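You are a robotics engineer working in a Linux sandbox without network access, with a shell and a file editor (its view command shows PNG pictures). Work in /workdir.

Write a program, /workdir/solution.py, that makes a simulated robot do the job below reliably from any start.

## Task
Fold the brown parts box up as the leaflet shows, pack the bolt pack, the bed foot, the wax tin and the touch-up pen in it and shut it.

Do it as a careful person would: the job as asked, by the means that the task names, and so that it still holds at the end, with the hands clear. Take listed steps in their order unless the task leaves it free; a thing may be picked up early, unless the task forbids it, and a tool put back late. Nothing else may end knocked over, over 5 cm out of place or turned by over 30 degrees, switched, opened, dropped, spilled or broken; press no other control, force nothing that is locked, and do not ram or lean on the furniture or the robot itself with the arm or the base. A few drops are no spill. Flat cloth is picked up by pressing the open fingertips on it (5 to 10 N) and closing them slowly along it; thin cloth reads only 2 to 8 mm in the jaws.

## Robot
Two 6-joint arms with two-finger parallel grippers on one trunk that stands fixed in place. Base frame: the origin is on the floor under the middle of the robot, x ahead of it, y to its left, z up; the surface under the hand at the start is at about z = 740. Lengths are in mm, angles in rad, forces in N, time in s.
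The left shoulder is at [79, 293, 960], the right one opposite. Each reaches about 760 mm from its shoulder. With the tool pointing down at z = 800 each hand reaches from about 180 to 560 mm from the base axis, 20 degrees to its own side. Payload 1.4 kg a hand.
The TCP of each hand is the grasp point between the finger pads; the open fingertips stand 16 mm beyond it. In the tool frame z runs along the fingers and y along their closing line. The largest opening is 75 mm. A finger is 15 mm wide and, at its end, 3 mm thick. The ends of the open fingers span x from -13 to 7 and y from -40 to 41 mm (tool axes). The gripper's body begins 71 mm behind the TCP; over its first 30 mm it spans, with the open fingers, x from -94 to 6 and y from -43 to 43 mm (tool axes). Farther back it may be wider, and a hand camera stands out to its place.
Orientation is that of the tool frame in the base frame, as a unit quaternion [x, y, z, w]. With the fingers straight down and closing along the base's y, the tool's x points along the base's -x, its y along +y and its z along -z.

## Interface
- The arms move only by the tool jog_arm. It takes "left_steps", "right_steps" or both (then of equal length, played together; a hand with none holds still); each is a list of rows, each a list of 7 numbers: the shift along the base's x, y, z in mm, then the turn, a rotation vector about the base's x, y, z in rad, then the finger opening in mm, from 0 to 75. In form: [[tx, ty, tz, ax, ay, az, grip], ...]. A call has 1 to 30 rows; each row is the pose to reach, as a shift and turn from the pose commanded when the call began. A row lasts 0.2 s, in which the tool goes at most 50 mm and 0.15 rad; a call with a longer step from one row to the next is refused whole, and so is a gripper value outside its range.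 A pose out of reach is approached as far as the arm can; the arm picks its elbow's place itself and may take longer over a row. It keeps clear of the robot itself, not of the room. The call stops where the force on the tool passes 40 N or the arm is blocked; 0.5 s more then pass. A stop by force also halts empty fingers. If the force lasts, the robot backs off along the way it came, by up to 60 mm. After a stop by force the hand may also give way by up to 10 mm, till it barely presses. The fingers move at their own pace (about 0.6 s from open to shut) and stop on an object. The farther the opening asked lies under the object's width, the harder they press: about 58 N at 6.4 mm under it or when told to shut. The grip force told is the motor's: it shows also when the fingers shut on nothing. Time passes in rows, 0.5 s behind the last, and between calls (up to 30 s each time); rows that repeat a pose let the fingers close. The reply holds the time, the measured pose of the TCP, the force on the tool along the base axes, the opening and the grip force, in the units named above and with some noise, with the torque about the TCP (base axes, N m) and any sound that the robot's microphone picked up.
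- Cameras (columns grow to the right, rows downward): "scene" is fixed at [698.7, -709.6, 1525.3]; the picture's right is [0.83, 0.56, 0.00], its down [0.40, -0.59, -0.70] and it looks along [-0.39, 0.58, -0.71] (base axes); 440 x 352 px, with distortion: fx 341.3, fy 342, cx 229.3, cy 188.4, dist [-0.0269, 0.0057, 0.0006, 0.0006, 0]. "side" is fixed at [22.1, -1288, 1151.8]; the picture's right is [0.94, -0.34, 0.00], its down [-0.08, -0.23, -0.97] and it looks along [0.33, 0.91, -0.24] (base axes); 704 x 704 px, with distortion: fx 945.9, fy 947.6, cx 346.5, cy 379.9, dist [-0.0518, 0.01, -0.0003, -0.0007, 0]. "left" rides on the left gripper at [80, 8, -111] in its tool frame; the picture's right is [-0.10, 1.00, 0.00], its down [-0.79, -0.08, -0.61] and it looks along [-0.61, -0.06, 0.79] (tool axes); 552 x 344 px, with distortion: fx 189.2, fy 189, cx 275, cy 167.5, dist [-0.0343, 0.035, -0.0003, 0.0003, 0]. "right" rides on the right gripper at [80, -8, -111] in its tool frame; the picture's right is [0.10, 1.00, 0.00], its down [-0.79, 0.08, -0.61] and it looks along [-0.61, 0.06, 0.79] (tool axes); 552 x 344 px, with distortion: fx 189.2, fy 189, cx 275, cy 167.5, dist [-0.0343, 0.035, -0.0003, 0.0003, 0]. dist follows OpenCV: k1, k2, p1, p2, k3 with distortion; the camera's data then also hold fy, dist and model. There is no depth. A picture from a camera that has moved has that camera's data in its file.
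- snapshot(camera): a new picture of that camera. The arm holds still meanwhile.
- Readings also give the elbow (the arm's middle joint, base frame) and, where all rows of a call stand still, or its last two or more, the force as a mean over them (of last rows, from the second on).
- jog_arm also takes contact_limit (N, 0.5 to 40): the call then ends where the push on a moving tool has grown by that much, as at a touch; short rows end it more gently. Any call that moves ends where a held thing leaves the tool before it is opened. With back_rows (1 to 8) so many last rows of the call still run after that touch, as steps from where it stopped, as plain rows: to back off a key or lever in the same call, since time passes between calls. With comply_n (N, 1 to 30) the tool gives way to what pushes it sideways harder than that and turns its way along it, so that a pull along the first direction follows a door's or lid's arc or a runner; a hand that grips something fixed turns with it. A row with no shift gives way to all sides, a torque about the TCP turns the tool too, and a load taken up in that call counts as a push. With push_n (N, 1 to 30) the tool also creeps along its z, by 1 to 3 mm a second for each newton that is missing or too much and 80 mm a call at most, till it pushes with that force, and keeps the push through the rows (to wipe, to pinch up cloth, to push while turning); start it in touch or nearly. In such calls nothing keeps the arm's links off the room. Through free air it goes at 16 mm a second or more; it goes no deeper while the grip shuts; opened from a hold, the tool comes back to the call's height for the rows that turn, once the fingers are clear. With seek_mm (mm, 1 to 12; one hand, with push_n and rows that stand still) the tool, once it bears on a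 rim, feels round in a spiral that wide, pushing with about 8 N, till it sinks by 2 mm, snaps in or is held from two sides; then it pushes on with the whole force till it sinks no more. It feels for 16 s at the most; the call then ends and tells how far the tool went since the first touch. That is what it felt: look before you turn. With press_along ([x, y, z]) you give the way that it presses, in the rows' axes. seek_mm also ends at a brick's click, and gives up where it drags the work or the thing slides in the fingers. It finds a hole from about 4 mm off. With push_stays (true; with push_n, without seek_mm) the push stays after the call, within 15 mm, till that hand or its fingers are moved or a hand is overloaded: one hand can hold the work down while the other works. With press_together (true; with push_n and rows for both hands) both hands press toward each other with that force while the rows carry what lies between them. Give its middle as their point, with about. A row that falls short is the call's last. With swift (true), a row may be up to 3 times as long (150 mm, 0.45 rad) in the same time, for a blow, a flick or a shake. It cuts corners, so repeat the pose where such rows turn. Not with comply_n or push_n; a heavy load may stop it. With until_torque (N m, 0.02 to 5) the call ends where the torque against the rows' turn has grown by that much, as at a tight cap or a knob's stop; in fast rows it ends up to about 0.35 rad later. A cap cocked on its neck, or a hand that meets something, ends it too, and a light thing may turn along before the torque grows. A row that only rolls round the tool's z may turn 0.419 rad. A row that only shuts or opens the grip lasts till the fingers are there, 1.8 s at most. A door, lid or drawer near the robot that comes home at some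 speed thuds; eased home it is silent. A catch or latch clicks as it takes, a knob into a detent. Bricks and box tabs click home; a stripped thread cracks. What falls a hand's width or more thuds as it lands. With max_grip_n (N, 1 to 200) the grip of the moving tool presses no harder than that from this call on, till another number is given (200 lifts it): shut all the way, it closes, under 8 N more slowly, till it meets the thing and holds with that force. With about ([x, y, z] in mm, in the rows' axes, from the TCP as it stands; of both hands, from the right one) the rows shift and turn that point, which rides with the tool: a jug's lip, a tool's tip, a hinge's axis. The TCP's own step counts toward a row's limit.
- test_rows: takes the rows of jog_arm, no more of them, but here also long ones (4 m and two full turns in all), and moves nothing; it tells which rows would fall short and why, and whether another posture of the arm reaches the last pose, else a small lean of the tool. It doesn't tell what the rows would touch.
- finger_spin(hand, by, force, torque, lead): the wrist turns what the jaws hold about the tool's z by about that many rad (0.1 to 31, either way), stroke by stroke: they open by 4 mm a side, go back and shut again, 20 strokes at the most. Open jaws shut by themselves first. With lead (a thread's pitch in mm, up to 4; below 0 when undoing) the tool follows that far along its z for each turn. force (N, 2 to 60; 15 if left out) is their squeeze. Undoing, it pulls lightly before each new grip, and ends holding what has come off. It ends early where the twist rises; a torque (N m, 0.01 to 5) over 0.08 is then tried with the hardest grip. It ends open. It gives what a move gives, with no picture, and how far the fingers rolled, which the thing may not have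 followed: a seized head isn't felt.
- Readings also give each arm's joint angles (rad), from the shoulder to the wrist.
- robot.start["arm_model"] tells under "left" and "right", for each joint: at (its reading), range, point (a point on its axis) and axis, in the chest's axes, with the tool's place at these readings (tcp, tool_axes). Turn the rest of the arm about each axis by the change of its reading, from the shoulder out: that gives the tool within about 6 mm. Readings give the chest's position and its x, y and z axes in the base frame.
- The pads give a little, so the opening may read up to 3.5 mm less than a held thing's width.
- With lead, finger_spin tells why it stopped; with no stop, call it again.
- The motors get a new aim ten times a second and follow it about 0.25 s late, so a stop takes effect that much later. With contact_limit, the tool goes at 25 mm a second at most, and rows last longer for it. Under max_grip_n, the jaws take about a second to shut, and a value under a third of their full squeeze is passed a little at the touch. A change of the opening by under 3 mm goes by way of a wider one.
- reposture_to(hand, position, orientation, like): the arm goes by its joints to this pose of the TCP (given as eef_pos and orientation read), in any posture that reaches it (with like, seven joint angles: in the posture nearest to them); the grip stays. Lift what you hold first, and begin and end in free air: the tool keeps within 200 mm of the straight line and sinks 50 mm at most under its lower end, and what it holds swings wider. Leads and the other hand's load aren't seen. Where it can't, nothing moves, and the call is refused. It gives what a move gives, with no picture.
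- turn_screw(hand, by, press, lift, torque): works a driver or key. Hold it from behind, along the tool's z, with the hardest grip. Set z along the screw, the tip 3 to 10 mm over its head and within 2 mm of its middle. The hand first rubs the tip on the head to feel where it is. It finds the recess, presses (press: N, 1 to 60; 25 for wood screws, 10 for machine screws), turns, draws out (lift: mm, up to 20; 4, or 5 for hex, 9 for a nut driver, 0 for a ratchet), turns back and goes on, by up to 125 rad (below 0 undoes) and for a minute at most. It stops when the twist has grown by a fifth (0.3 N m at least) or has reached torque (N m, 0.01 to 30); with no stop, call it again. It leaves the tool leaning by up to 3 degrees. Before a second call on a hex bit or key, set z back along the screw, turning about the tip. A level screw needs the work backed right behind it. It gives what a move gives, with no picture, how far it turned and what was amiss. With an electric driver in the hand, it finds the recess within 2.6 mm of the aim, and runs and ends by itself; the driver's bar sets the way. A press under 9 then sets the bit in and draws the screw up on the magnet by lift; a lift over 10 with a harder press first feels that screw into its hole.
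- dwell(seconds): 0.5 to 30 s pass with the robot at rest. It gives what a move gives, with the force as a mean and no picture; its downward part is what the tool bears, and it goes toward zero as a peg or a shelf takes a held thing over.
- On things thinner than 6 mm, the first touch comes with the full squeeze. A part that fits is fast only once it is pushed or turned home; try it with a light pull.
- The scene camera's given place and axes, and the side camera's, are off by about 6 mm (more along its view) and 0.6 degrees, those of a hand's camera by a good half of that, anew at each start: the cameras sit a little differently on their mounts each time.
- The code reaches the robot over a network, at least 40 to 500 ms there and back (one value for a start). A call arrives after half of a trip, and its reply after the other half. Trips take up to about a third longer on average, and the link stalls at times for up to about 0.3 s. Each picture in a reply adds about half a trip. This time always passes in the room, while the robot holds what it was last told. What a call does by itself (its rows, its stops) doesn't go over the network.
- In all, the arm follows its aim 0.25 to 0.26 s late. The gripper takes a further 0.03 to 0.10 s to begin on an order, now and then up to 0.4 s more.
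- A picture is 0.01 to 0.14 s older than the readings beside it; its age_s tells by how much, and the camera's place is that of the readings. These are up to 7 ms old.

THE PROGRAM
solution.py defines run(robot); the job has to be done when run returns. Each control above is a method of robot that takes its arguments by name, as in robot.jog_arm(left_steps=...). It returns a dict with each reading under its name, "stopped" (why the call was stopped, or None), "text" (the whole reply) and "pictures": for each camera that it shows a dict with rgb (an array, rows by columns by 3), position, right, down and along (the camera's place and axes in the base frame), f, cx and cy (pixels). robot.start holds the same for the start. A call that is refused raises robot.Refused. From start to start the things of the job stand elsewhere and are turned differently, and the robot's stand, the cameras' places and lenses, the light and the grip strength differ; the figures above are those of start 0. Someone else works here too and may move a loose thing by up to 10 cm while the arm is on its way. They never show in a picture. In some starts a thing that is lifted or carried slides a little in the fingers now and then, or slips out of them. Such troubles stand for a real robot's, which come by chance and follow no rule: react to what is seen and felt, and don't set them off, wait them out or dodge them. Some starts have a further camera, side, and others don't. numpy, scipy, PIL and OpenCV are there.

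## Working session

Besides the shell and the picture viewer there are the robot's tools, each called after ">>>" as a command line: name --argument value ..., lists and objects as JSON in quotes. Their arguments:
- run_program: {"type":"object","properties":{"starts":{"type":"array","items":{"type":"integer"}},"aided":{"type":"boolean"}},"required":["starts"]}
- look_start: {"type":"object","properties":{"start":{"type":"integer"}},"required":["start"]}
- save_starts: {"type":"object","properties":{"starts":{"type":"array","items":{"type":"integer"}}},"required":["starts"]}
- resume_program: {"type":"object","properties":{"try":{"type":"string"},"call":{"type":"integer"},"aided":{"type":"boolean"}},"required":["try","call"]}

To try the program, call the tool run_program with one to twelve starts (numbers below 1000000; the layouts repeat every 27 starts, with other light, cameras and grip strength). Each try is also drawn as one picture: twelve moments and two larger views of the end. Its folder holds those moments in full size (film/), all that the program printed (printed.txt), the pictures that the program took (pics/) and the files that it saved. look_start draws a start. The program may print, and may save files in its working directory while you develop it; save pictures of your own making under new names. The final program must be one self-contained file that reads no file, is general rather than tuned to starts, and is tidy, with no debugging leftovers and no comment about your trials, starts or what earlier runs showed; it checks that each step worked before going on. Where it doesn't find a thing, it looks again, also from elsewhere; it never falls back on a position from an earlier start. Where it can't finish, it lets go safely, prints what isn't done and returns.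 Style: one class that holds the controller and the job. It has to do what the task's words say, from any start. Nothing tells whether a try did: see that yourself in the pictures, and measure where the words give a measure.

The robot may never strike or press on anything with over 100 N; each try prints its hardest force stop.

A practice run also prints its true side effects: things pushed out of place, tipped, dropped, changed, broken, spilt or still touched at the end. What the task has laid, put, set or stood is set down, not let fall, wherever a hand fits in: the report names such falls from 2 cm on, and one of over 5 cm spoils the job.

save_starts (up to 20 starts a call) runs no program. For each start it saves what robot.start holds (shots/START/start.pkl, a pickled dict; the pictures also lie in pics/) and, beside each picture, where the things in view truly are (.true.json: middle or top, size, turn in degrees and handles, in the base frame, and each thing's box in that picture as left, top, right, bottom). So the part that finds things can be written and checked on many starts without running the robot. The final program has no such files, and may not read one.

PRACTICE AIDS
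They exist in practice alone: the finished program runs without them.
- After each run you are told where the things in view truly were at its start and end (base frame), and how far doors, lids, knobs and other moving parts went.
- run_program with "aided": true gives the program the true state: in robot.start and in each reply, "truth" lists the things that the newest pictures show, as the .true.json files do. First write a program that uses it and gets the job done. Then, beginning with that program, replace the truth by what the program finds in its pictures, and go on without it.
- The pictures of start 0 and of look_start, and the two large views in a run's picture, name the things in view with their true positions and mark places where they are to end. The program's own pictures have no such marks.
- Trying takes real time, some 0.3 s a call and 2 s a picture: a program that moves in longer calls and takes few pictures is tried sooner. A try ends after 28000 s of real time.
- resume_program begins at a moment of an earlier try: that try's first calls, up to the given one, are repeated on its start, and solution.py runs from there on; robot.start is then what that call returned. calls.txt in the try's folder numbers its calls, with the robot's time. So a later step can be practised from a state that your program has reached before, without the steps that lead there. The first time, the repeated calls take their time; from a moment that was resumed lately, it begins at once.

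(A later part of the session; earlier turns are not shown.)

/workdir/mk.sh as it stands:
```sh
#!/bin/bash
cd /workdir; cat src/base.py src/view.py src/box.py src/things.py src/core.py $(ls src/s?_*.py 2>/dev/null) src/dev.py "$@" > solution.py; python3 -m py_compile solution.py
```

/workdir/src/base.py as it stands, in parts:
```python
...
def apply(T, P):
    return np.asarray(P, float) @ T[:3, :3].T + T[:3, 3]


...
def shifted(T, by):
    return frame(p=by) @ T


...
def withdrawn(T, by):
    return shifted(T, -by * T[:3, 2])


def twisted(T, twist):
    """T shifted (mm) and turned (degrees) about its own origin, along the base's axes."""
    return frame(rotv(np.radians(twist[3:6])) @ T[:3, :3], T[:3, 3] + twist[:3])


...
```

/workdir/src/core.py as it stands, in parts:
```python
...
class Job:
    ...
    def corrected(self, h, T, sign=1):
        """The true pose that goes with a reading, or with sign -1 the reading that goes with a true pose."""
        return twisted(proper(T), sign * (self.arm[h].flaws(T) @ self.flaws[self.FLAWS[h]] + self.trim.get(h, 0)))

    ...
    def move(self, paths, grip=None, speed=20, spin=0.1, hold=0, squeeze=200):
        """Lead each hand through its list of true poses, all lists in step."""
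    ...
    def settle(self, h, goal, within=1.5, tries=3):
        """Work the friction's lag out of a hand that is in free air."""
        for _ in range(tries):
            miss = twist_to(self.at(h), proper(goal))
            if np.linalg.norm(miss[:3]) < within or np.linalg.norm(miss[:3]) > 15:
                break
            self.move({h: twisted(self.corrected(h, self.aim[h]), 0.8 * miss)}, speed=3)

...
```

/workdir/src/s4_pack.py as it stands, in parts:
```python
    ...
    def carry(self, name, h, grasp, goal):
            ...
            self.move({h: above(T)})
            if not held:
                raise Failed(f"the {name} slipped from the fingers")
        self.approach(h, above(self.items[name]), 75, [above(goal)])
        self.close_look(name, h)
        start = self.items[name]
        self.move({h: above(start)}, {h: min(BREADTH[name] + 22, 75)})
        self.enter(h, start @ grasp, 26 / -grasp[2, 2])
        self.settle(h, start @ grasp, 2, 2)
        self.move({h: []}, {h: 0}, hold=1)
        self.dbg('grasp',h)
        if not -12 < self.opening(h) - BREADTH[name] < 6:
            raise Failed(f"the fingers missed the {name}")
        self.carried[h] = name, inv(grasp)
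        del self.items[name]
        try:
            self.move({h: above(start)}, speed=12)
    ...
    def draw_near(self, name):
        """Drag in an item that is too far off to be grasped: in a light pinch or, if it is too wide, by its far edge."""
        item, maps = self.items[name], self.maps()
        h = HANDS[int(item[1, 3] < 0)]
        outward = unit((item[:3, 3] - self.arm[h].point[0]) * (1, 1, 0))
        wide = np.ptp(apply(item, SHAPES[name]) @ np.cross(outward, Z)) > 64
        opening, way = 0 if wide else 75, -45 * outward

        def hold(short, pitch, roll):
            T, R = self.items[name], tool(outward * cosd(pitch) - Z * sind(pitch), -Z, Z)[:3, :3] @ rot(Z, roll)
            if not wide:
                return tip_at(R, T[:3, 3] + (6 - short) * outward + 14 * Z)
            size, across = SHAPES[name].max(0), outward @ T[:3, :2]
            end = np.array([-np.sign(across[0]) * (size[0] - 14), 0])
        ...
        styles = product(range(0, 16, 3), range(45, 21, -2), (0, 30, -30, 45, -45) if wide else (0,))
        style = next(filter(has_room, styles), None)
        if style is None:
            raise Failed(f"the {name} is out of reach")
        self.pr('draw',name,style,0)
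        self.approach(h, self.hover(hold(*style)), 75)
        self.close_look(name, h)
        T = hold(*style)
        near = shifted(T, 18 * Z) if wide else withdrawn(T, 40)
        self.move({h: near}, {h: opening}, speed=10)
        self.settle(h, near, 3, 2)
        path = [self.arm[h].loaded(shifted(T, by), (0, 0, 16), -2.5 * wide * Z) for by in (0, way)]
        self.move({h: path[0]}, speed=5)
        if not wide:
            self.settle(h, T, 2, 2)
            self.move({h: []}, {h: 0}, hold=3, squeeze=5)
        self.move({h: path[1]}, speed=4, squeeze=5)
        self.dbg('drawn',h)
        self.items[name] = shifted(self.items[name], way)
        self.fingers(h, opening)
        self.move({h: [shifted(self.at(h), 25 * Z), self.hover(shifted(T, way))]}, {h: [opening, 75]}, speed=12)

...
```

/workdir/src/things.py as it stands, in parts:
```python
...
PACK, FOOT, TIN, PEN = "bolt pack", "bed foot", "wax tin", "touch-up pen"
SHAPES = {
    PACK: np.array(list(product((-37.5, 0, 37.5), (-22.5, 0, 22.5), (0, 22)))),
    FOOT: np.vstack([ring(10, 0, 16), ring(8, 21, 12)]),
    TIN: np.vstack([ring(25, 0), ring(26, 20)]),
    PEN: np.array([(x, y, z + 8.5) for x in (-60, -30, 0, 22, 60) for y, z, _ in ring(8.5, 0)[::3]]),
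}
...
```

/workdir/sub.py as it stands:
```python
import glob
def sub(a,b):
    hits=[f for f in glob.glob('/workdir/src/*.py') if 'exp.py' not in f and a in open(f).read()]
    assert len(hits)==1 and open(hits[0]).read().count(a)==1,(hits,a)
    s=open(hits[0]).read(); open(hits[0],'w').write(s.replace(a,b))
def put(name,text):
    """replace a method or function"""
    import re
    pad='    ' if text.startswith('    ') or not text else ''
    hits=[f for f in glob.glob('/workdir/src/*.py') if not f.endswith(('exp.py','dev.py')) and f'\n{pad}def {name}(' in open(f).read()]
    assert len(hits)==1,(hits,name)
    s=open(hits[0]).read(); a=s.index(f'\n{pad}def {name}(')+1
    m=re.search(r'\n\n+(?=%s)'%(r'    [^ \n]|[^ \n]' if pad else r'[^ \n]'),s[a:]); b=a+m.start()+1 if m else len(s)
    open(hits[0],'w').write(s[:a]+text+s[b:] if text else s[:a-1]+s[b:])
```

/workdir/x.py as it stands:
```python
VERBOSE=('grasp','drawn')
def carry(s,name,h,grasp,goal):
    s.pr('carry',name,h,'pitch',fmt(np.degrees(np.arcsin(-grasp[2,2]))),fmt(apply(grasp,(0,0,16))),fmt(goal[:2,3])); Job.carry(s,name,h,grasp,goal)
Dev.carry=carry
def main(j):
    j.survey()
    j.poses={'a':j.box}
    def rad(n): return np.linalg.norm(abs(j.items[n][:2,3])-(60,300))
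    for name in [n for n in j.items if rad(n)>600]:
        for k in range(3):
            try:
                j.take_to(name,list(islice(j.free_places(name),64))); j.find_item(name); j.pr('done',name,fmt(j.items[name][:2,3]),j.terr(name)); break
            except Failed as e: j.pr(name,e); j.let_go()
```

```bash
cd /workdir && python3 - <<'E'
import sys; sys.path.insert(0,'/workdir')
from sub import *
sub("wide = np.ptp(apply(item, SHAPES[name]) @ np.cross(outward, Z)) > 64","wide = name in (PACK, PEN) and np.ptp(apply(item, SHAPES[name]) @ np.cross(outward, Z)) > 62")
sub('''        near = shifted(T, 18 * Z) if wide else withdrawn(T, 40)
        self.move({h: near}, {h: opening}, speed=10)
        self.settle(h, near, 3, 2)
''','''        self.move({h: shifted(T, 20 * Z)}, {h: opening}, speed=6, hold=4)
        self.settle(h, shifted(T, 20 * Z), 3)
''')
sub("        self.move({h: path[0]}, speed=5)\n","        self.move({h: path[0]}, speed=3, hold=4)\n")
sub('''            if np.linalg.norm(miss[:3]) < within or np.linalg.norm(miss[:3]) > 15:
                break
            self.move({h: twisted(self.corrected(h, self.aim[h]), 0.8 * miss)}, speed=3)''','''            if np.linalg.norm(miss[:3]) < within:
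                break
            gain = 0.8 if np.linalg.norm(miss[:3]) < 15 else 0
            self.move({h: twisted(self.corrected(h, self.aim[h]), gain * miss)}, speed=3)''')
sub("self.settle(h, start @ grasp, 2, 2)","self.settle(h, start @ grasp, 2)")
E
echo "VERBOSE=('rock','half','down','pressed','drawn')" > x.py; ./mk.sh x.py; for l in 26 4 10 0; do echo $l; done | xargs -P2 -I{} sh -c 'python3 dry.py {}'; sed -n 75,512p src/s2_fold.py
```

```text
26 foot>480,-430  pen>390,440 pfe+:l-3/42 pfe+:l-3/42 bs+:r-55/62t35 pfe-:l-3/42 pfe-:l-3/42 bs-:r-55/58t25 fe+:-8/138 fe-:-3/138 be+:-8/150 be-:2/150 binner:l-55/-45t25 bw+:r-50/58t45 bw-:r-50/49t45 sw-:r0/36 bflap:r-55/53t25 pack>630,-220 pack>433,25 foot>339,58  tin>339,-11  pen>388,25 t=1201 n=449 cpu=46
4 pack>360,-460  pen>510,410 pfe+:r-3/42 pfe+:r-3/42 bs+:l-50/62t45 pfe-:r-3/42 pfe-:r-3/42 bs-:l-55/58t25 fe+:-8/138 fe-:-3/138 be+:-8/150 be-:2/150 binner:r-55/-45t25 bw+:l-50/58t45 bw-:l-50/49t45 sw-:l0/36 bflap:l-55/53t25 pack>433,-25 foot>339,-58  tin>600,170  tin>339,11  pen>388,-25 t=1207 n=443 cpu=55
0  pen>360,440 pfe+:r-3/42 pfe+:r-3/42 bs+:l-50/62t45 pfe-:r-3/42 pfe-:r-3/42 bs-:l-55/58t25 fe+:-8/138 fe-:-3/138 be+:-8/150 be-:2/150 binner:r-55/-45t25 bw+:l-50/58t45 bw-:l-50/49t45 sw-:l0/36 bflap:l-55/53t25 pack>433,-25 foot>339,-58  tin>339,11  pen>388,-25 t=1154 n=417 cpu=26
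10 pack>420,-460  pen>600,260 pfe+:r-3/42 pfe+:r-3/42 bs+:l-50/62t45 pfe-:r-3/42 pfe-:r-3/42 bs-:l-55/49t15 fe+:-8/138 fe-:-3/138 be+:-8/150 be-:2/150 binner:r-55/-45t35 bw+:l-50/58t45 bw-:l-55/53t25 bflap:l-55/53t25 pack>461,-25 drawfoot@0:3,33,0 foot>480,-460 foot>367,-58  tin>367,11  pen>416,-25 t=1171 n=438 cpu=40
    def ranked(self, name, fits, high, hands=HANDS):
        """The styles in which a hand can roll about a crease and how far each gets, the best first."""
        options = []
        for cost, style in self.styles(name, hands):
            rolls = list(takewhile(lambda roll: fits(style, roll), np.linspace(10, high, 13)))
            if rolls:
                options.append((cost - rolls[-1], style, rolls[-1]))
        if not options:
            raise Cramped(f"no hand can reach the {name}")
        return [option[1:] for option in sorted(options)]

    def pry(self, name):
        """Pin the card at an ear's crease with one finger, catch the ear's end with the other and roll it up."""
        width, start, press = WIDTH[name], max(self.angles[name], 0), (15, 18, 13)[self.attempt % 3]
        flat, depth, span = start < 7, width * sind(start), width * cosd(start)
        steps = 3
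        back = 3.2 * steps - 3.6
        tilt = -np.degrees(3.2 / (back + span))

        def fits(style, roll):
            T = self.astride(name, style, roll, span / 2, 1.5)
            return (abs(style[2]) < 20 and (roll != 10 or fits(style, tilt))
                    and self.workable(style[0], T, span + 10, self.maps(**{name: start + roll}), -12 * Z, [name])
                    and self.arm[style[0]].solve(withdrawn(T, 70))[1] > 0.06)

        def pose(roll, opening, behind, force=0, twist=0, drag=0.15):
            T = self.astride(name, style, roll, opening / 2, 1.5, behind)
            return self.loaded(h, T, point - behind * way, -force * (Z + drag * way), twist * axis)
        style, top = self.ranked(name, fits, 42)[0]
        self.pr('pry',name,style,round(tilt),round(top))
        h, (point, axis, way) = style[0], self.crease(name, style[3])
        first = 75 - span - 7
        self.approach(h, withdrawn(pose(tilt, 75, first), 35 + depth), 75, [pose(top, span, 0, press)])
        self.confirm(h)
        self.move({h: withdrawn(pose(tilt, 75, first), 8)}, speed=12)
        self.settle(h, withdrawn(pose(tilt, 75, first), 8), 1)
        self.move({h: [shifted(pose(tilt, 75, first), -2 * Z), pose(tilt, 75, first, press, -20 * press, 0)]}, speed=8)
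        self.move({h: pose(tilt, span + back, back, press, -15 * press)}, {h: span + back - 2}, hold=1)
        rolls = np.r_[tilt + 3, tilt + 6, np.linspace(tilt + 10, top, 7)]
        behind = back - 3.2 * np.minimum(np.arange(len(rolls)) // 2 + 1, steps)
        self.move({h: [pose(roll, span + b, b, press * (1 - roll / 130), EAR * min((roll - tilt) / 15, 1), 0.15 - roll / 200)
                       for roll, b in zip(rolls, behind)]}, {h: span + behind - 2}, speed=45, spin=0.145)
        self.dbg('rolled',h)
        self.wait(4)
        self.move({h: pose(top - 10, span + 14, 0, 4)}, {h: 75}, hold=1)
        self.move({h: [pose(15, 75, 2), withdrawn(pose(15, 75, 2), 65)]})
        self.angles[name] = max(start, SET * (start + top - (20 if flat else 11)))

    def around(self, name, style, roll, shut=0):
        """The pose and opening of fingers that have shut by some share on a panel, the outer one clear of the table."""
        width, skew = WIDTH[name], roll + 90 - self.angles[name]
        aloft = self.crease(name)[0][2] > TABLE + 20
        spare = 21 if aloft else np.interp(skew, (10, 35), (21, 12))
        inner, outer = (1 - shut) * np.array([min(20 * sind(skew), width * sind(skew)) - spare,
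                                              max(width * sind(skew), 0) + spare])
        up = max(width * cosd((1 - shut) * skew) - 26, 8 if aloft else (2 - outer * sind(roll)) / cosd(roll))
        return self.astride(name, style, roll, (inner + outer) / 2, up), min(outer - inner, 75)

    def can_pinch(self, name, style, roll):
        T, opening = self.around(name, style, roll)
        return all(self.workable(style[0], withdrawn(T, by), opening, self.maps(), -Z, [name]) for by in (0, 55))

    def pinch(self, name, style, roll):
        """Pinch a panel that stands up a little, which turns it into line with the fingers."""
        h = style[0]
        T, opening = self.around(name, style, roll)
        self.travel(h, withdrawn(T, 55), opening)
        self.confirm(h)
        self.enter(h, T, 36)
        self.settle(h, T)
        poses, openings = zip(*(self.around(name, style, roll, shut) for shut in np.linspace(0, 1, 7)[1:]))
        self.move({h: poses}, {h: openings}, hold=2)
        self.dbg('pinched',h)
        if not 1 < self.opening(h) < 24:
            raise Failed(f"the fingers missed the {name}")
        self.angles[name] = roll + 90

    def held(self, name, style, roll, box=None):
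        """The pose of a hand that pinches a panel."""
        return self.astride(name, style, roll, 0, WIDTH[name] - 26, box=box)

    def can_hold(self, name, style, roll, box=None, press=1, back=0):
        T, maps = self.held(name, style, roll, box), self.maps(box, **{name: roll + 90})
        return all(self.workable(style[0], withdrawn(T, by), 3, maps, -press * Z, [name]) for by in {0, back})

    def tipped(self, name, tilt):
        """The box's pose when it is tipped so that a panel rises while the opposite edge stays on the table."""
        axis = self.crease("side+" if name == "inner" else name)[1]
        rim = placed(self.maps(), RIM_PANEL, RIM)
        pivot = rim[np.argmin(rim @ rot(axis, tilt)[2])]
        if pivot[0] < self.edge and axis[1] < -0.7:
            pivot, axis = np.array([self.edge, 0, TABLE]), -Y
        return about(pivot, axis, tilt) @ self.box

    def plan_hand_over(self, name, handle, options):
        """How one hand can tip the box by a handle so that the other can pinch a flat panel in one of some styles."""
        holds = {}

        def holders(tilt):
            if tilt not in holds:
                rolls = (-30, -20, -10) if "ear" in handle else (self.angles[handle] - 90,)
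                holds[tilt] = [(cost - roll / 10, style, roll) for (cost, style), roll in product(self.styles(handle), rolls)
                               if all(self.can_hold(handle, style, roll, self.tipped(name, t), back=45) for t in (tilt, 0))
                               and self.can_pinch(handle, style, roll) and abs(style[2]) < (20 if "ear" in handle else 50)]
            return holds[tilt]
        for (style, high), (tilt, roll) in product(options, TILTS):
            aloft, h = self.tipped(name, tilt), style[0]
            with self.supposing(aloft):
                if self.crease(name)[0][2] < TABLE + 38 or not self.can_pinch(name, style, roll):
                    continue
                T, opening = self.around(name, style, roll)
            landing = [(self.tipped(name, tilt * (1 - s)), roll + s * (LANDING.get(name, 10) - roll)) for s in (0, 0.5, 1)]
            if not all(self.can_hold(name, style, roll, box) for box, roll in landing):
                continue
            taker = np.vstack([self.arm[h].balls(withdrawn(T, by), opening) for by in (0, 55)])
            fitting = [(cost - min(room, 70) / 3, hold, lean) for cost, hold, lean in holders(tilt) if hold[0] != h
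                       and (room := gap(taker, self.arm[hold[0]].balls(self.held(handle, hold, lean, aloft), 30))) > 38]
            if fitting:
                return style, roll, high, tilt, *min(fitting)[1:]
        raise Cramped(f"the hands have no room to pass the {name}")

    def hand_over(self, name, options):
        """Tip the box up with one hand, pinch a flat panel in the air with the other and lay the box down again."""
        handle = HANDLES.get(name, "front")
        style, roll, high, tilt, hold, lean = self.plan_hand_over(name, handle, options)
        self.pr('bend',name,style,roll,round(high),'tilt',tilt,hold,round(lean))
        h, o, before, landed = style[0], hold[0], self.angles[handle], LANDING.get(name, 10)
        boxes = [self.tipped(name, t) for t in np.linspace(0, tilt, 6)]
        path = [self.held(handle, hold, lean, box) for box in boxes]
        with self.supposing(boxes[-1]):
            self.rest(h, path[::5], only_if_needed=True, via=self.maps(boxes[0]))
        self.pinch(handle, hold, lean)
        try:
            self.move({o: path})
            self.box = boxes[-1]
            self.glance(lift=12)
            self.pinch(name, style, roll)
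        except Failed:
            self.draw_back(h)
            self.box = boxes[0]
            self.move({o: path[::-1]})
            raise
        self.fingers(o, 40)
        self.move({o: withdrawn(path[-1], 45)})
        self.angles[handle], slip = before, inv(boxes[-1]) @ self.box
        try:
            self.rest(o, [self.at(h), *(self.held(name, style, r, boxes[0]) for r in (landed, high))], only_if_needed=True)
        finally:
            boxes = [box @ blend(level(slip), slip, s) for box, s in zip(boxes, np.linspace(0, 1, 6))]
            self.box, self.angles[name] = boxes[0], landed + 90
            self.move({h: [self.held(name, style, r, box) for r, box in zip(np.linspace(roll, landed, 6), boxes[::-1])]})
        return style, landed, high

    def bend(self, name, goal=152):
        """Turn a panel far over its crease and hold it there, since it will spring back."""
        options = self.ranked(name, lambda style, roll: self.can_hold(name, style, roll, press=8), goal - 90)
        if self.angles[name] < 25:
            style, lo, hi = self.hand_over(name, options)
        else:
            lo = min(self.angles[name] - 55, 0)
            style, hi = next((option for option in options if self.can_pinch(name, option[0], lo)), options[0])
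            self.pr('bend',name,style,round(lo),round(hi))
            self.rest(other_hand(style[0]), [self.held(name, style, roll) for roll in (lo, 20, hi)], only_if_needed=True)
            self.pinch(name, style, lo)
        h, (point, axis, _) = style[0], self.crease(name, style[3])
        rolls = np.linspace(lo + 5, hi, 12)
        loads = np.interp(rolls, (36, 48), (1, 2.6 if "side" in name else 1))
        self.move({h: [self.loaded(h, self.held(name, style, roll), point, -3 * load * Z, load * CREASE * axis)
                       for roll, load in zip(rolls, loads)]})
        self.wait(HOLD)
        self.dbg('held',h)
        self.angles[name] = 0.66 * (hi + 76)
        self.angles.update({ear: -8 for ear in PANELS if PANELS[ear][0] == name})
        path = [self.held(name, style, roll) for roll in np.linspace(hi, max(self.angles[name] - 90, 5), 10)]
        self.move({h: path})
        self.move({h: withdrawn(path[-1], 3)}, {h: 36}, hold=1)
        self.move({h: withdrawn(path[-1], 50)})

    def pin(self, h, spot, lean=(0, -0.5), camera=(-1, 0), press=PRESS, beside=(), make_way=True):
        """Hold the box down with a fingertip."""
        place, maps = apply(self.box, (*spot, 5)), self.maps()
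        if make_way:
            self.rest(other_hand(h), [self.fingertip(h, place, lean, camera)], only_if_needed=True)
        R = self.stance(h, self.fingertip(h, place, lean, camera)[:3, :3], lambda R: [
            (tip_at(R, place), 0, maps, -press * Z, ()), (withdrawn(tip_at(R, place), 70), 0, maps, -Z, ())], beside)
        T = tip_at(R, place)
        self.travel(h, withdrawn(T, 70), 0)
        self.confirm(h)
        self.move({h: shifted(T, 7 * Z)})
        self.settle(h, shifted(T, 7 * Z))
        self.move({h: [self.arm[h].loaded(shifted(T, -3 * Z), (0, 0, 16), -f * Z) for f in np.linspace(0, press - 2, 5)]}, speed=12)

    def unpin(self, h):
        T = self.at(h)
        self.move({h: [T, withdrawn(T, 80)]})

    def touching(self, name, R, spot, panel):
        """The pose, turned as R, in which the fingers touch a panel from outside with their tip over a spot of it."""
        balls = hand_balls(0)
        T = tip_at(R, apply(panel, (*spot, -50)))
        for _ in range(6):
            T = shifted(T, panel[:3, 2] * panel_gap(np.c_[apply(T, balls[:, :3]), balls[:, 3]], panel, name).min())
        return T

    def fingertip(self, h, place, lean=(0.25, -0.3), camera=(-1, 0.6)):
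        """A pose with the shut fingers' tip at a place; y counts towards the hand's own side."""
        own = (1, 1 if h == "left" else -1, 1)
        return tool(np.multiply([*lean, -1], own), np.multiply([*camera, 0], own), place)

    def slide(self, goal):
        """Push the box over the table with a fingertip of each hand pressed on it.

        The fingers' friction hardly turns it on the spot: so it goes by a detour, and the finger that has farther
        to go presses harder.
        """
        turns, spots, creep = {}, {}, twist_to(self.box, goal)
        there, goal = goal, twisted(goal, 0.08 * creep + np.clip(creep, -2.5, 2.5))
        detour = np.clip(4 * abs(creep[5]) - abs(creep[1]) / 2, 0, 25) * goal[:3, 1]
        via = max((shifted(blend(self.box, goal, 0.5), by) for by in (detour, -detour)), key=self.box_clearance)

        def riding(box, h, R, back):
            return box @ inv(via) @ withdrawn(tip_at(R, apply(via, spots[h])), back)

        def tips(box, back=0):
            return {h: riding(box, h, R, back) for h, R in turns.items()}

        def pressed(a, b, share):
            ways = {h: np.linalg.norm(apply(goal, spot) - apply(self.box, spot)) + 1 for h, spot in spots.items()}
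            poses = tips(blend(a, b, share))
            for h, spot in spots.items():
                drag, press = apply(b, spot) - apply(a, spot), 3 + 10 * ways[h] / sum(ways.values())
                poses[h] = self.arm[h].loaded(poses[h], (0, 0, 16), press * (0.38 * drag / (np.linalg.norm(drag) + 3) - Z))
            return poses
        for h, y in ((self.front_hand, -40 if self.angles["front"] < 20 else -10), (self.lid_hand, 220)):
            spare = min(apply(box, (0, y, 0))[0] for box in (self.box, goal)) - self.edge
            spots[h] = (np.clip(25 - spare, 0, 50), y, 4)
            self.rest(other_hand(h), [self.fingertip(h, apply(self.box, spots[h]))], only_if_needed=True)
        for h in spots:
            turns[h] = self.stance(h, self.fingertip(h, Z)[:3, :3], lambda R: (
                (riding(box, h, R, back), 0, self.maps(box), -9 * Z, ())
                for box in (self.box, via, goal) for back in (0, 70)), alone=True)
            self.travel(h, tips(self.box, 70)[h], 0)
            self.confirm(h)
        self.move(tips(self.box, 6))
        self.move(pressed(self.box, self.box, 0), speed=6)
        grips = {h: apply(inv(self.box) @ self.at(h), (0, 0, 16)) for h in spots}
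        path = [pressed(*leg, share) for leg in ((self.box, via), (via, goal)) for share in np.linspace(0.2, 1, 5)]
        self.move({h: [poses[h] for poses in path] for h in spots}, speed=15)
        for _ in range(4):
            miss = {h: (apply(goal, grips[h]) - apply(self.at(h), (0, 0, 16))) * (1, 1, 0) for h in spots}
            if max(map(np.linalg.norm, miss.values())) < 4:
                break
            self.move({h: shifted(self.corrected(h, self.aim[h]), miss[h]) for h in spots}, speed=5)
        self.move({h: shifted(self.at(h), 3 * Z) for h in spots})
        self.box = there
        self.move(tips(goal, 70))

    def turn_ear(self, name, h, goal=138):
        """Pinch an ear from above and turn it in, while the other hand pins the box."""
        side, point, way, _ = PANELS[name]
        up, o, start = PANELS[side][2], other_hand(h), self.angles[name]
        other = [self.arm[o].balls(T, self.opening(o)) for T in (self.at(o), self.aim[o])]

        def maps(angle, first=False):
            return self.maps(**{side: max(self.angles[side], 78) if first else 88, name: angle})

        def fits(grasp, angle, first=False):
            m = maps(angle, first)
            return all(self.workable(h, withdrawn(m[name] @ grasp, by), 30 * first, m, -Z, [name], other)
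                       for by in ((0, 40) if first else (0,)))
        options = []
        for camera, lean in product((1, -1), (0, -10, -20, -30, 10)):
            grasp = tool(way * sind(lean) - up * cosd(lean), camera * way, point + 28 * way)
            lo = next((a for a in start + np.arange(0, 26, 5) if fits(grasp, a, True)), None)
            if lo is not None:
                hi = max(takewhile(lambda a: fits(grasp, a), np.linspace(lo, goal, 17)), default=lo)
                options.append((hi - lo / 2 - abs(lean) / 10, camera, lean, lo, hi, grasp))
        if not options:
            raise Cramped(f"the {h} hand cannot reach the {name}")
        *_, lo, hi, grasp = max(options)
        self.pr('ear',name,max(options)[1:5])
        T = maps(lo, True)[name] @ grasp
        self.travel(h, withdrawn(T, 50), 40 + lo - start)
        self.confirm(h)
        self.enter(h, T, 34)
        self.settle(h, T)
        if self.fingers(h, 0) < 1:
            raise Failed(f"the fingers missed the {name}")
        axis = self.crease(name)[1]
        self.move({h: [self.arm[h].loaded(maps(a)[name] @ grasp, (0, 0, 0), -np.interp(a, (50, 90), (2, 9)) * Z, 100 * axis)
                       for a in np.linspace(lo + 8, hi, 20)]}, spin=0.145)
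        self.wait(HOLD)
        self.dbg('turned',h)
        self.move({h: [maps(a)[name] @ grasp for a in np.linspace(hi, SET * hi, 10)]}, spin=0.145)
        self.fingers(h, 24)
        self.move({h: withdrawn(maps(SET * hi)[name] @ grasp, 50)})
        self.angles[name] = SET * hi

    def sharpen(self, name):
        """Press a standing panel nearly flat on its parent with one finger, while the other pins the parent."""
        width, start, goal = WIDTH[name], self.angles[name], 157 + 5 * self.attempt
        back = min(width + 12, 68 - width * cosd(start))
        reach = min(width - 11, 0.62 * back)
        top = np.degrees(np.arcsin(reach / back))

        def fits(style, roll):
            T = self.astride(name, style, roll, back / 2, 1.5, back)
            return (self.workable(style[0], T, back, self.maps(), -PRESS * Z, [name])
                    and self.arm[style[0]].solve(withdrawn(T, 70))[1] > 0.06)

        def pose(roll, opening, press=0, twist=0, behind=back):
            T = self.astride(name, style, roll, opening / 2, 1.5, behind)
            return self.loaded(h, T, point - behind * way, -press * Z, twist * axis)
        style, hi = self.ranked(name, lambda style, roll: fits(style, roll) and (roll != 10 or fits(style, 0)), top)[0]
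        self.pr('sharpen',name,style,0,round(hi))
        h, (point, axis, way) = style[0], self.crease(name, style[3])
        self.approach(h, withdrawn(pose(0, 75), 65), 75, [pose(top, back, PRESS)])
        self.confirm(h)
        self.move({h: withdrawn(pose(0, 75), 8)}, speed=12)
        self.settle(h, withdrawn(pose(0, 75), 8), 1)
        self.move({h: [shifted(pose(0, 75), -2 * Z), pose(0, 75, PRESS)]}, speed=8)
        steps = [(roll, back * cosd(roll) + 2) for roll in (0, 0.6 * top, top)]
        for angle in np.linspace(90 + top, goal, 5)[1:]:
            x, z = back + reach * cosd(angle), reach * sind(angle)
            steps.append((np.degrees(np.arctan2(z, x)), np.hypot(x, z)))
        for roll, opening in steps:
            self.move({h: pose(roll, opening, PRESS)}, {h: opening})
        self.wait(HOLD)
        self.dbg('sharp',h)
        self.move({h: withdrawn(pose(10, 75, behind=back - 3), 6)}, {h: 75}, speed=12)
        self.move({h: withdrawn(pose(5, 75, behind=back - 3), 65)})
        self.angles[name] = 90

    def front_maps(self, front, curl):
        top = min(0.78 * curl, 100)
        return self.maps(front=front, top=top, inner=curl - top)

    def lift_front(self, h):
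        """Lead the front wall up by the inner wall, while the other hand pins the base."""
        style = (h, 1, 0, 0)
        grasp = inv(self.maps(inner=45)["inner"]) @ self.held("inner", style, -45)

        def pose(front, push=0):
            maps = self.maps(front=front, top=0, inner=max(45 - front, 20))
            return self.arm[h].loaded(maps["inner"] @ grasp, (0, 0, 16), push * maps["front"][:3, 2])
        if self.angles["front"] + self.angles["top"] + self.angles["inner"] < 25:
            self.hand_over("inner", [(style, -45)])
        else:
            self.pinch("inner", style, -45)
        self.pin(other_hand(h), (0, 35), beside=[pose(62, 4)], make_way=False)
        self.move({h: [pose(front, 4) for front in np.linspace(8, 62, 10)]})
        self.dbg('lifted',h)
        self.move({h: [pose(front) for front in np.linspace(55, 30, 5)]})
        self.fingers(h, 30)
        self.move({h: withdrawn(pose(30), 50)})
        self.unpin(other_hand(h))
        self.angles.update(front=28, inner=20)

    def crease_top(self, h):
        """Pinch the inner wall together with the wall's top and bend both over the front wall."""
        axis = self.crease("front")[1]

        def pose(front, top, load=0):
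            maps = self.maps(front=front, top=top)
            T = maps["top"] @ tool(Y, -X, (0, -148.5, 1.5))
            return self.arm[h].loaded(T, (0, 0, 16), -8 * load * Z, load * CREASE * axis)
        front = self.angles["front"]
        top = max(self.angles["top"] + self.angles["inner"], 45 - front)
        self.approach(h, withdrawn(pose(front, top), 75), 30, [pose(22, 112, 1)])
        self.confirm(h)
        self.enter(h, pose(front, top), 62)
        self.settle(h, pose(front, top))
        self.fingers(h, 0)
        self.dbg('deep',h)
        self.move({h: [pose(22, angle, min((angle - top) / 20, 1)) for angle in np.linspace(top + 10, 112, 12)]})
        self.dbg('curled',h)
        self.move({h: [pose(front, angle) for angle in np.linspace(100, 62, 6)]})
        self.fingers(h, 36)
        self.move({h: withdrawn(pose(front, 62), 75)})
        self.angles["top"] = 42

    def roll_over(self, h):
        """Roll the inner wall over the front ears with one finger and squeeze it home against the other."""
        if self.attempt:
            self.rest_both()
            self.observe(*LINKED["top"])
        rest = self.angles["top"] + self.angles["inner"]

        def raising(front, opening=75):
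            wall = self.maps(front=front)["front"]
            R = self.box[:3, :3] @ rot(X, 60)
            outer = apply(wall, (0, -137, 0))
            T = tool(-R[:, 2], -R[:, 0], outer + opening / 2 * R[:, 1])
            push = 5 * np.clip((front - self.angles["front"]) / 35, 0, 1)
            return T, self.loaded(h, T, outer, push * (wall[:3, 2] + 0.2 * wall[:3, 1])), opening

        def rolling(front, curl):
            maps, (foot, axis, way) = self.front_maps(front, curl), self.crease("front")
            inner, outer = apply(maps["inner"], (0, -189, 0)), apply(maps["front"], (0, -137, 0))
            across = unit(inner - outer) if inner[2] > outer[2] else -way
            opening = (inner - outer) @ across
            T = tool(np.cross(axis, across), -self.box[:3, 0], inner - opening / 2 * across)
            roll = 8.5 * np.clip((curl - rest) / 55, 0, 1) * maps["inner"][:3, 2]
            back = (0.65 * CREASE - np.cross(inner - foot, roll) @ axis) / 46 * maps["front"][:3, 2]
            ears = -2 * np.clip((front + curl - 150) / 30, 0, 1) * Z
            return T, self.loaded(h, T, foot, roll + back + ears, 0.65 * CREASE * axis), opening
        self.pin(other_hand(h), (0, 35), press=20, beside=[rolling(88, 180)[1]])
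        foot, axis, way = self.crease("front")
        T, _, opening = raising(self.angles["front"] - 12)
        self.travel(h, withdrawn(T, 70), opening)
        self.confirm(h)
        self.move({h: [T] + [raising(front)[1] for front in np.linspace(self.angles["front"], 55, 5)]}, speed=10)
        trim, sink = 0, 0
        for T, aim, opening in [raising(70), raising(78), raising(78, 54)] + [rolling(*step) for step in (
                (77, 72), (77, 84), (78, 96), (80, 108), (82, 120), (84, 135), (86, 150), (88, 165), (88, 180))]:
            for _ in range(3):
                grip = opening if abs(opening - self.grip[h]) > 3 else self.grip[h]
                self.move({h: shifted(aim, trim * way - sink * Z)}, {h: grip}, speed=10)
                miss = apply(T, (0, 0, 16)) - apply(self.at(h), (0, 0, 16))
                trim, more = np.clip(trim + miss @ way, -25, 25), np.clip(sink - miss[2], 0, 12) - sink
                sink += more
                if max(abs(miss @ way), more) < 2:
                    break
            self.dbg(f'ro want {fmt(apply(inv(self.box)@T,(0,0,16))[1:])} {opening:.0f} trim {trim:.0f},{sink:.0f}',h)
            if miss[2] < -22:
                raise Failed("the inner wall did not go down")
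        # Fingers that slip down the walls in a light grip draw the inner wall's tabs into their slots.
        self.move({h: self.loaded(h, shifted(T, 6 * Z), foot, 0 * Z, CREASE * axis)}, {h: 15}, speed=5)
        self.dbg('rock up',h)
        self.fingers(h, 0)
        for squeeze in takewhile(lambda _: self.clicks < 2, (26, 18, 12, 8)):
            self.move({h: self.loaded(h, shifted(T, -3 * Z), foot, -17 * Z, CREASE * axis)}, speed=4, hold=3, squeeze=squeeze)
            self.dbg(f'rock {squeeze}',h)
        self.move({h: self.at(h)})
        self.fingers(h, 35)
        self.move({h: withdrawn(T, 80)})
        self.unpin(other_hand(h))
        self.angles.update(TRAY)
```

>>> run_program --starts '[135,137,139,140,142,143,144,145,146,148,158,161]' --aided true

```text
start 135: the program ran to its end; ended at 624 s after 365 calls; force stops 0; side effects: none; picture: runs/083_start135/film.png
truly, at the start (base frame, mm): brown parts box middle [466.0, -21.0, 741.0], turned 3.0 degrees; bolt pack middle [540.0, -431.0, 751.0], turned -109.0 degrees; brown parts box inside top [466.0, -19.0, 743.0], turned 3.0 degrees; bed foot middle [419.0, -475.0, 751.0], turned 164.0 degrees; wax tin middle [484.0, 426.0, 750.0], turned 46.0 degrees; touch-up pen middle [347.0, 391.0, 749.0], turned 100.0 degrees; brown parts box left lid wing middle [348.0, 217.0, 741.0], turned to 0.0 degrees (shut 90.0, open 0.0); brown parts box left back ear middle [344.0, 96.0, 741.0], turned to 0.0 degrees (shut 90.0, open 0.0); brown parts box lid middle [456.0, 219.0, 741.0], turned to 0.0 degrees (shut 90.0, open 0.0); brown parts box back wall middle [461.0, 102.0, 741.0], turned to -0.0 degrees (shut 90.0, open 0.0); brown parts box left side middle [349.0, -26.0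, 741.0], turned to 0.0 degrees (shut 90.0, open 0.0); brown parts box lid flap middle [451.0, 331.0, 741.0], turned to 0.0 degrees (shut 90.0, open 0.0); brown parts box right lid wing middle [562.0, 227.0, 741.0], turned to 0.0 degrees (shut 90.0, open 0.0); brown parts box right back ear middle [578.0, 106.0, 741.0], turned to 0.0 degrees (shut 90.0, open 0.0); brown parts box right side middle [583.0, -15.0, 741.0], turned to 0.0 degrees (shut 90.0, open 0.0); leaflet middle [706.0, 88.0, 873.0], turned -87.0 degrees
truly, at the end (base frame, mm): brown parts box middle [398.0, -18.0, 741.0], turned 3.0 degrees; bolt pack middle [540.0, -431.0, 751.0], turned -109.0 degrees; brown parts box inside top [398.0, -16.0, 743.0], turned 3.0 degrees; bed foot middle [419.0, -475.0, 751.0], turned 164.0 degrees; wax tin middle [484.0, 426.0, 750.0], turned 46.0 degrees; touch-up pen middle [364.0, 443.0, 749.0], turned 90.0 degrees; brown parts box inner wall middle [407.0, -184.0, 786.0], turned to 7.7 degrees (shut 90.0, open 0.0); brown parts box left back ear middle [328.0, 72.0, 769.0], turned to 89.3 degrees (shut 90.0, open 0.0); brown parts box wall top middle [406.0, -161.0, 769.0], turned to 1.3 degrees (shut 90.0, open 0.0); brown parts box back wall middle [392.0, 104.0, 742.0], turned to 0.0 degrees (shut 90.0, open 0.0); brown parts box right back ear middle [460.0, 83.0, 770.0], turned to 81.5 degrees (shut 90.0, open 0.0); brown parts box front wall middle [404.0, -136.0, 754.0], turned to 29.8 degrees (shut 90.0, open 0.0); brown parts box left side middle [305.0, -22.0, 767.0], turned to 84.9 degrees (shut 90.0, open 0.0); brown parts box left front ear middle [338.0, -118.0, 770.0], turned to 82.1 degrees (shut 90.0, open 0.0); brown parts box right front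 ear middle [469.0, -112.0, 770.0], turned to 81.9 degrees (shut 90.0, open 0.0); brown parts box right side middle [493.0, -13.0, 767.0], turned to 83.6 degrees (shut 90.0, open 0.0)
truly, parts that move: brown parts box left lid wing turns from 90 (shut) to 0 (open) degrees: 0 at the start, 0 to 0.5 on the way, 0.4 at the end; brown parts box left back ear turns from 90 (shut) to 0 (open) degrees: 0 at the start, -27 to 149.7 on the way, 89.3 at the end; brown parts box lid turns from 90 (shut) to 0 (open) degrees: 0 at the start, -1.5 to 1.2 on the way, -0 at the end; brown parts box back wall turns from 90 (shut) to 0 (open) degrees: -0 at the start, -2.7 to 5.2 on the way, 0 at the end; brown parts box left side turns from 90 (shut) to 0 (open) degrees: 0 at the start, -0.1 to 147.1 on the way, 84.9 at the end; brown parts box lid flap turns from 90 (shut) to 0 (open) degrees: 0 at the start, 0 to 0.3 on the way, 0.3 at the end; brown parts box right lid wing turns from 90 (shut) to 0 (open) degrees: 0 at the start, 0 to 1.3 on the way, 1.1 at the end; brown parts box right back ear turns from 90 (shut) to 0 (open) degrees: 0 at the start, -42.3 to 137 on the way, 81.5 at the end

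start 137: the program ran to its end; ended at 691 s after 404 calls; force stops 0; side effects: none; picture: runs/083_start137/film.png
truly, at the start (base frame, mm): brown parts box middle [494.0, -125.0, 741.0], turned 15.0 degrees; bolt pack middle [472.0, -486.0, 751.0], turned 157.0 degrees; brown parts box inside top [493.0, -123.0, 743.0], turned 15.0 degrees; bed foot middle [326.0, -283.0, 751.0], turned -158.0 degrees; wax tin middle [566.0, 278.0, 750.0], turned -16.0 degrees; touch-up pen middle [409.0, 302.0, 749.0], turned 92.0 degrees; brown parts box left side middle [381.0, -155.0, 741.0], turned to 0.0 degrees (shut 90.0, open 0.0); brown parts box left front ear middle [413.0, -273.0, 741.0], turned to -0.0 degrees (shut 90.0, open 0.0); brown parts box left lid wing middle [328.0, 82.0, 741.0], turned to 0.0 degrees (shut 90.0, open 0.0); brown parts box left back ear middle [349.0, -37.0, 741.0], turned to 0.0 degrees (shut 90.0, open 0.0); brown parts box front wall middle [526.0, -243.0, 741.0], turned to -0.0 degrees (shut 90.0, open 0.0); brown parts box lid middle [432.0, 106.0, 741.0], turned to 0.0 degrees (shut 90.0, open 0.0); brown parts box wall top middle [533.0, -271.0, 741.0], turned to -0.0 degrees (shut 90.0, open 0.0); brown parts box inner wall middle [540.0, -298.0, 741.0], turned to 0.0 degrees (shut 90.0, open 0.0); brown parts box lid flap middle [403.0, 215.0, 741.0], turned to 0.0 degrees (shut 90.0, open 0.0); brown parts box back wall middle [462.0, -7.0, 741.0], turned to -0.0 degrees (shut 90.0, open 0.0)
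truly, at the end (base frame, mm): brown parts box middle [403.0, -13.0, 741.0], turned 1.0 degrees; bolt pack middle [472.0, -486.0, 751.0], turned 157.0 degrees; brown parts box inside top [403.0, -11.0, 743.0], turned 1.0 degrees; bed foot middle [339.0, -452.0, 751.0], turned -179.0 degrees; wax tin middle [549.0, 379.0, 750.0], turned -15.0 degrees; touch-up pen middle [425.0, 441.0, 749.0], turned 90.0 degrees; brown parts box inner wall middle [406.0, -180.0, 785.0], turned to 8.8 degrees (shut 90.0, open 0.0); brown parts box left back ear middle [336.0, 80.0, 770.0], turned to 89.5 degrees (shut 90.0, open 0.0); brown parts box back wall middle [401.0, 110.0, 742.0], turned to 0.0 degrees (shut 90.0, open 0.0); brown parts box wall top middle [405.0, -157.0, 767.0], turned to 3.5 degrees (shut 90.0, open 0.0); brown parts box right back ear middle [466.0, 84.0, 769.0], turned to 86.0 degrees (shut 90.0, open 0.0); brown parts box front wall middle [405.0, -132.0, 753.0], turned to 27.5 degrees (shut 90.0, open 0.0); brown parts box left side middle [309.0, -14.0, 767.0], turned to 84.6 degrees (shut 90.0, open 0.0); brown parts box left front ear middle [339.0, -111.0, 770.0], turned to 81.7 degrees (shut 90.0, open 0.0); brown parts box right side middle [496.0, -11.0, 767.0], turned to 85.6 degrees (shut 90.0, open 0.0); brown parts box right front ear middle [469.0, -109.0, 769.0], turned to 82.1 degrees (shut 90.0, open 0.0)
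truly, parts that move: brown parts box left side turns from 90 (shut) to 0 (open) degrees: 0 at the start, -0.1 to 146.6 on the way, 84.6 at the end; brown parts box left front ear turns from 90 (shut) to 0 (open) degrees: -0 at the start, -26.6 to 137.1 on the way, 81.7 at the end; brown parts box left lid wing turns from 90 (shut) to 0 (open) degrees: 0 at the start, 0 to 1.3 on the way, 1.3 at the end; brown parts box left back ear turns from 90 (shut) to 0 (open) degrees: 0 at the start, -25.3 to 150.2 on the way, 89.5 at the end; brown parts box front wall turns from 90 (shut) to 0 (open) degrees: -0 at the start, -2.4 to 62 on the way, 27.5 at the end; brown parts box lid turns from 90 (shut) to 0 (open) degrees: 0 at the start, -1.4 to 1.7 on the way, -0 at the end; brown parts box wall top turns from 90 (shut) to 0 (open) degrees: -0 at the start, -0 to 14.3 on the way, 3.5 at the end; brown parts box inner wall turns from 90 (shut) to 0 (open) degrees: 0 at the start, 0 to 20.4 on the way, 8.8 at the end

start 139: the program ran to its end; ended at 680 s after 401 calls; force stops 0; side effects: none; picture: runs/083_start139/film.png
truly, at the start (base frame, mm): brown parts box middle [484.0, -69.0, 741.0], turned 28.0 degrees; bolt pack middle [361.0, -354.0, 751.0], turned 169.0 degrees; brown parts box inside top [483.0, -68.0, 743.0], turned 28.0 degrees; bed foot middle [636.0, -308.0, 751.0], turned 143.0 degrees; wax tin middle [659.0, 95.0, 750.0], turned 94.0 degrees; touch-up pen middle [525.0, 301.0, 749.0], turned 93.0 degrees; brown parts box left lid wing middle [275.0, 95.0, 741.0], turned to 0.0 degrees (shut 90.0, open 0.0); brown parts box lid middle [372.0, 142.0, 741.0], turned to -0.0 degrees (shut 90.0, open 0.0); brown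 parts box left back ear middle [323.0, -16.0, 741.0], turned to 0.0 degrees (shut 90.0, open 0.0); brown parts box back wall middle [426.0, 39.0, 741.0], turned to -0.0 degrees (shut 90.0, open 0.0); brown parts box lid flap middle [319.0, 242.0, 741.0], turned to 0.0 degrees (shut 90.0, open 0.0); brown parts box right lid wing middle [465.0, 195.0, 741.0], turned to 0.0 degrees (shut 90.0, open 0.0); brown parts box left front ear middle [438.0, -232.0, 741.0], turned to -0.0 degrees (shut 90.0, open 0.0); brown parts box left side middle [380.0, -124.0, 741.0], turned to 0.0 degrees (shut 90.0, open 0.0); brown parts box right back ear middle [530.0, 93.0, 741.0], turned to 0.0 degrees (shut 90.0, open 0.0); brown parts box front wall middle [541.0, -177.0, 741.0], turned to -0.0 degrees (shut 90.0, open 0.0)
truly, at the end (base frame, mm): brown parts box middle [390.0, -8.0, 741.0], turned 2.0 degrees; bolt pack middle [362.0, -458.0, 751.0], turned -180.0 degrees; brown parts box inside top [390.0, -7.0, 743.0], turned 2.0 degrees; bed foot middle [636.0, -308.0, 751.0], turned 143.0 degrees; wax tin middle [659.0, 95.0, 750.0], turned 94.0 degrees; touch-up pen middle [509.0, 407.0, 749.0], turned 90.0 degrees; brown parts box inner wall middle [395.0, -175.0, 785.0], turned to 8.4 degrees (shut 90.0, open 0.0); brown parts box left back ear middle [321.0, 83.0, 769.0], turned to 89.2 degrees (shut 90.0, open 0.0); brown parts box wall top middle [395.0, -153.0, 768.0], turned to 1.2 degrees (shut 90.0, open 0.0); brown parts box back wall middle [386.0, 114.0, 742.0], turned to 0.2 degrees (shut 90.0, open 0.0); brown parts box right back ear middle [452.0, 89.0, 769.0], turned to 86.7 degrees (shut 90.0, open 0.0); brown parts box front wall middle [394.0,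 -127.0, 754.0], turned to 28.8 degrees (shut 90.0, open 0.0); brown parts box left side middle [296.0, -12.0, 767.0], turned to 84.9 degrees (shut 90.0, open 0.0); brown parts box left front ear middle [328.0, -108.0, 769.0], turned to 82.4 degrees (shut 90.0, open 0.0); brown parts box right front ear middle [458.0, -104.0, 769.0], turned to 80.6 degrees (shut 90.0, open 0.0); brown parts box right side middle [483.0, -5.0, 767.0], turned to 85.0 degrees (shut 90.0, open 0.0)
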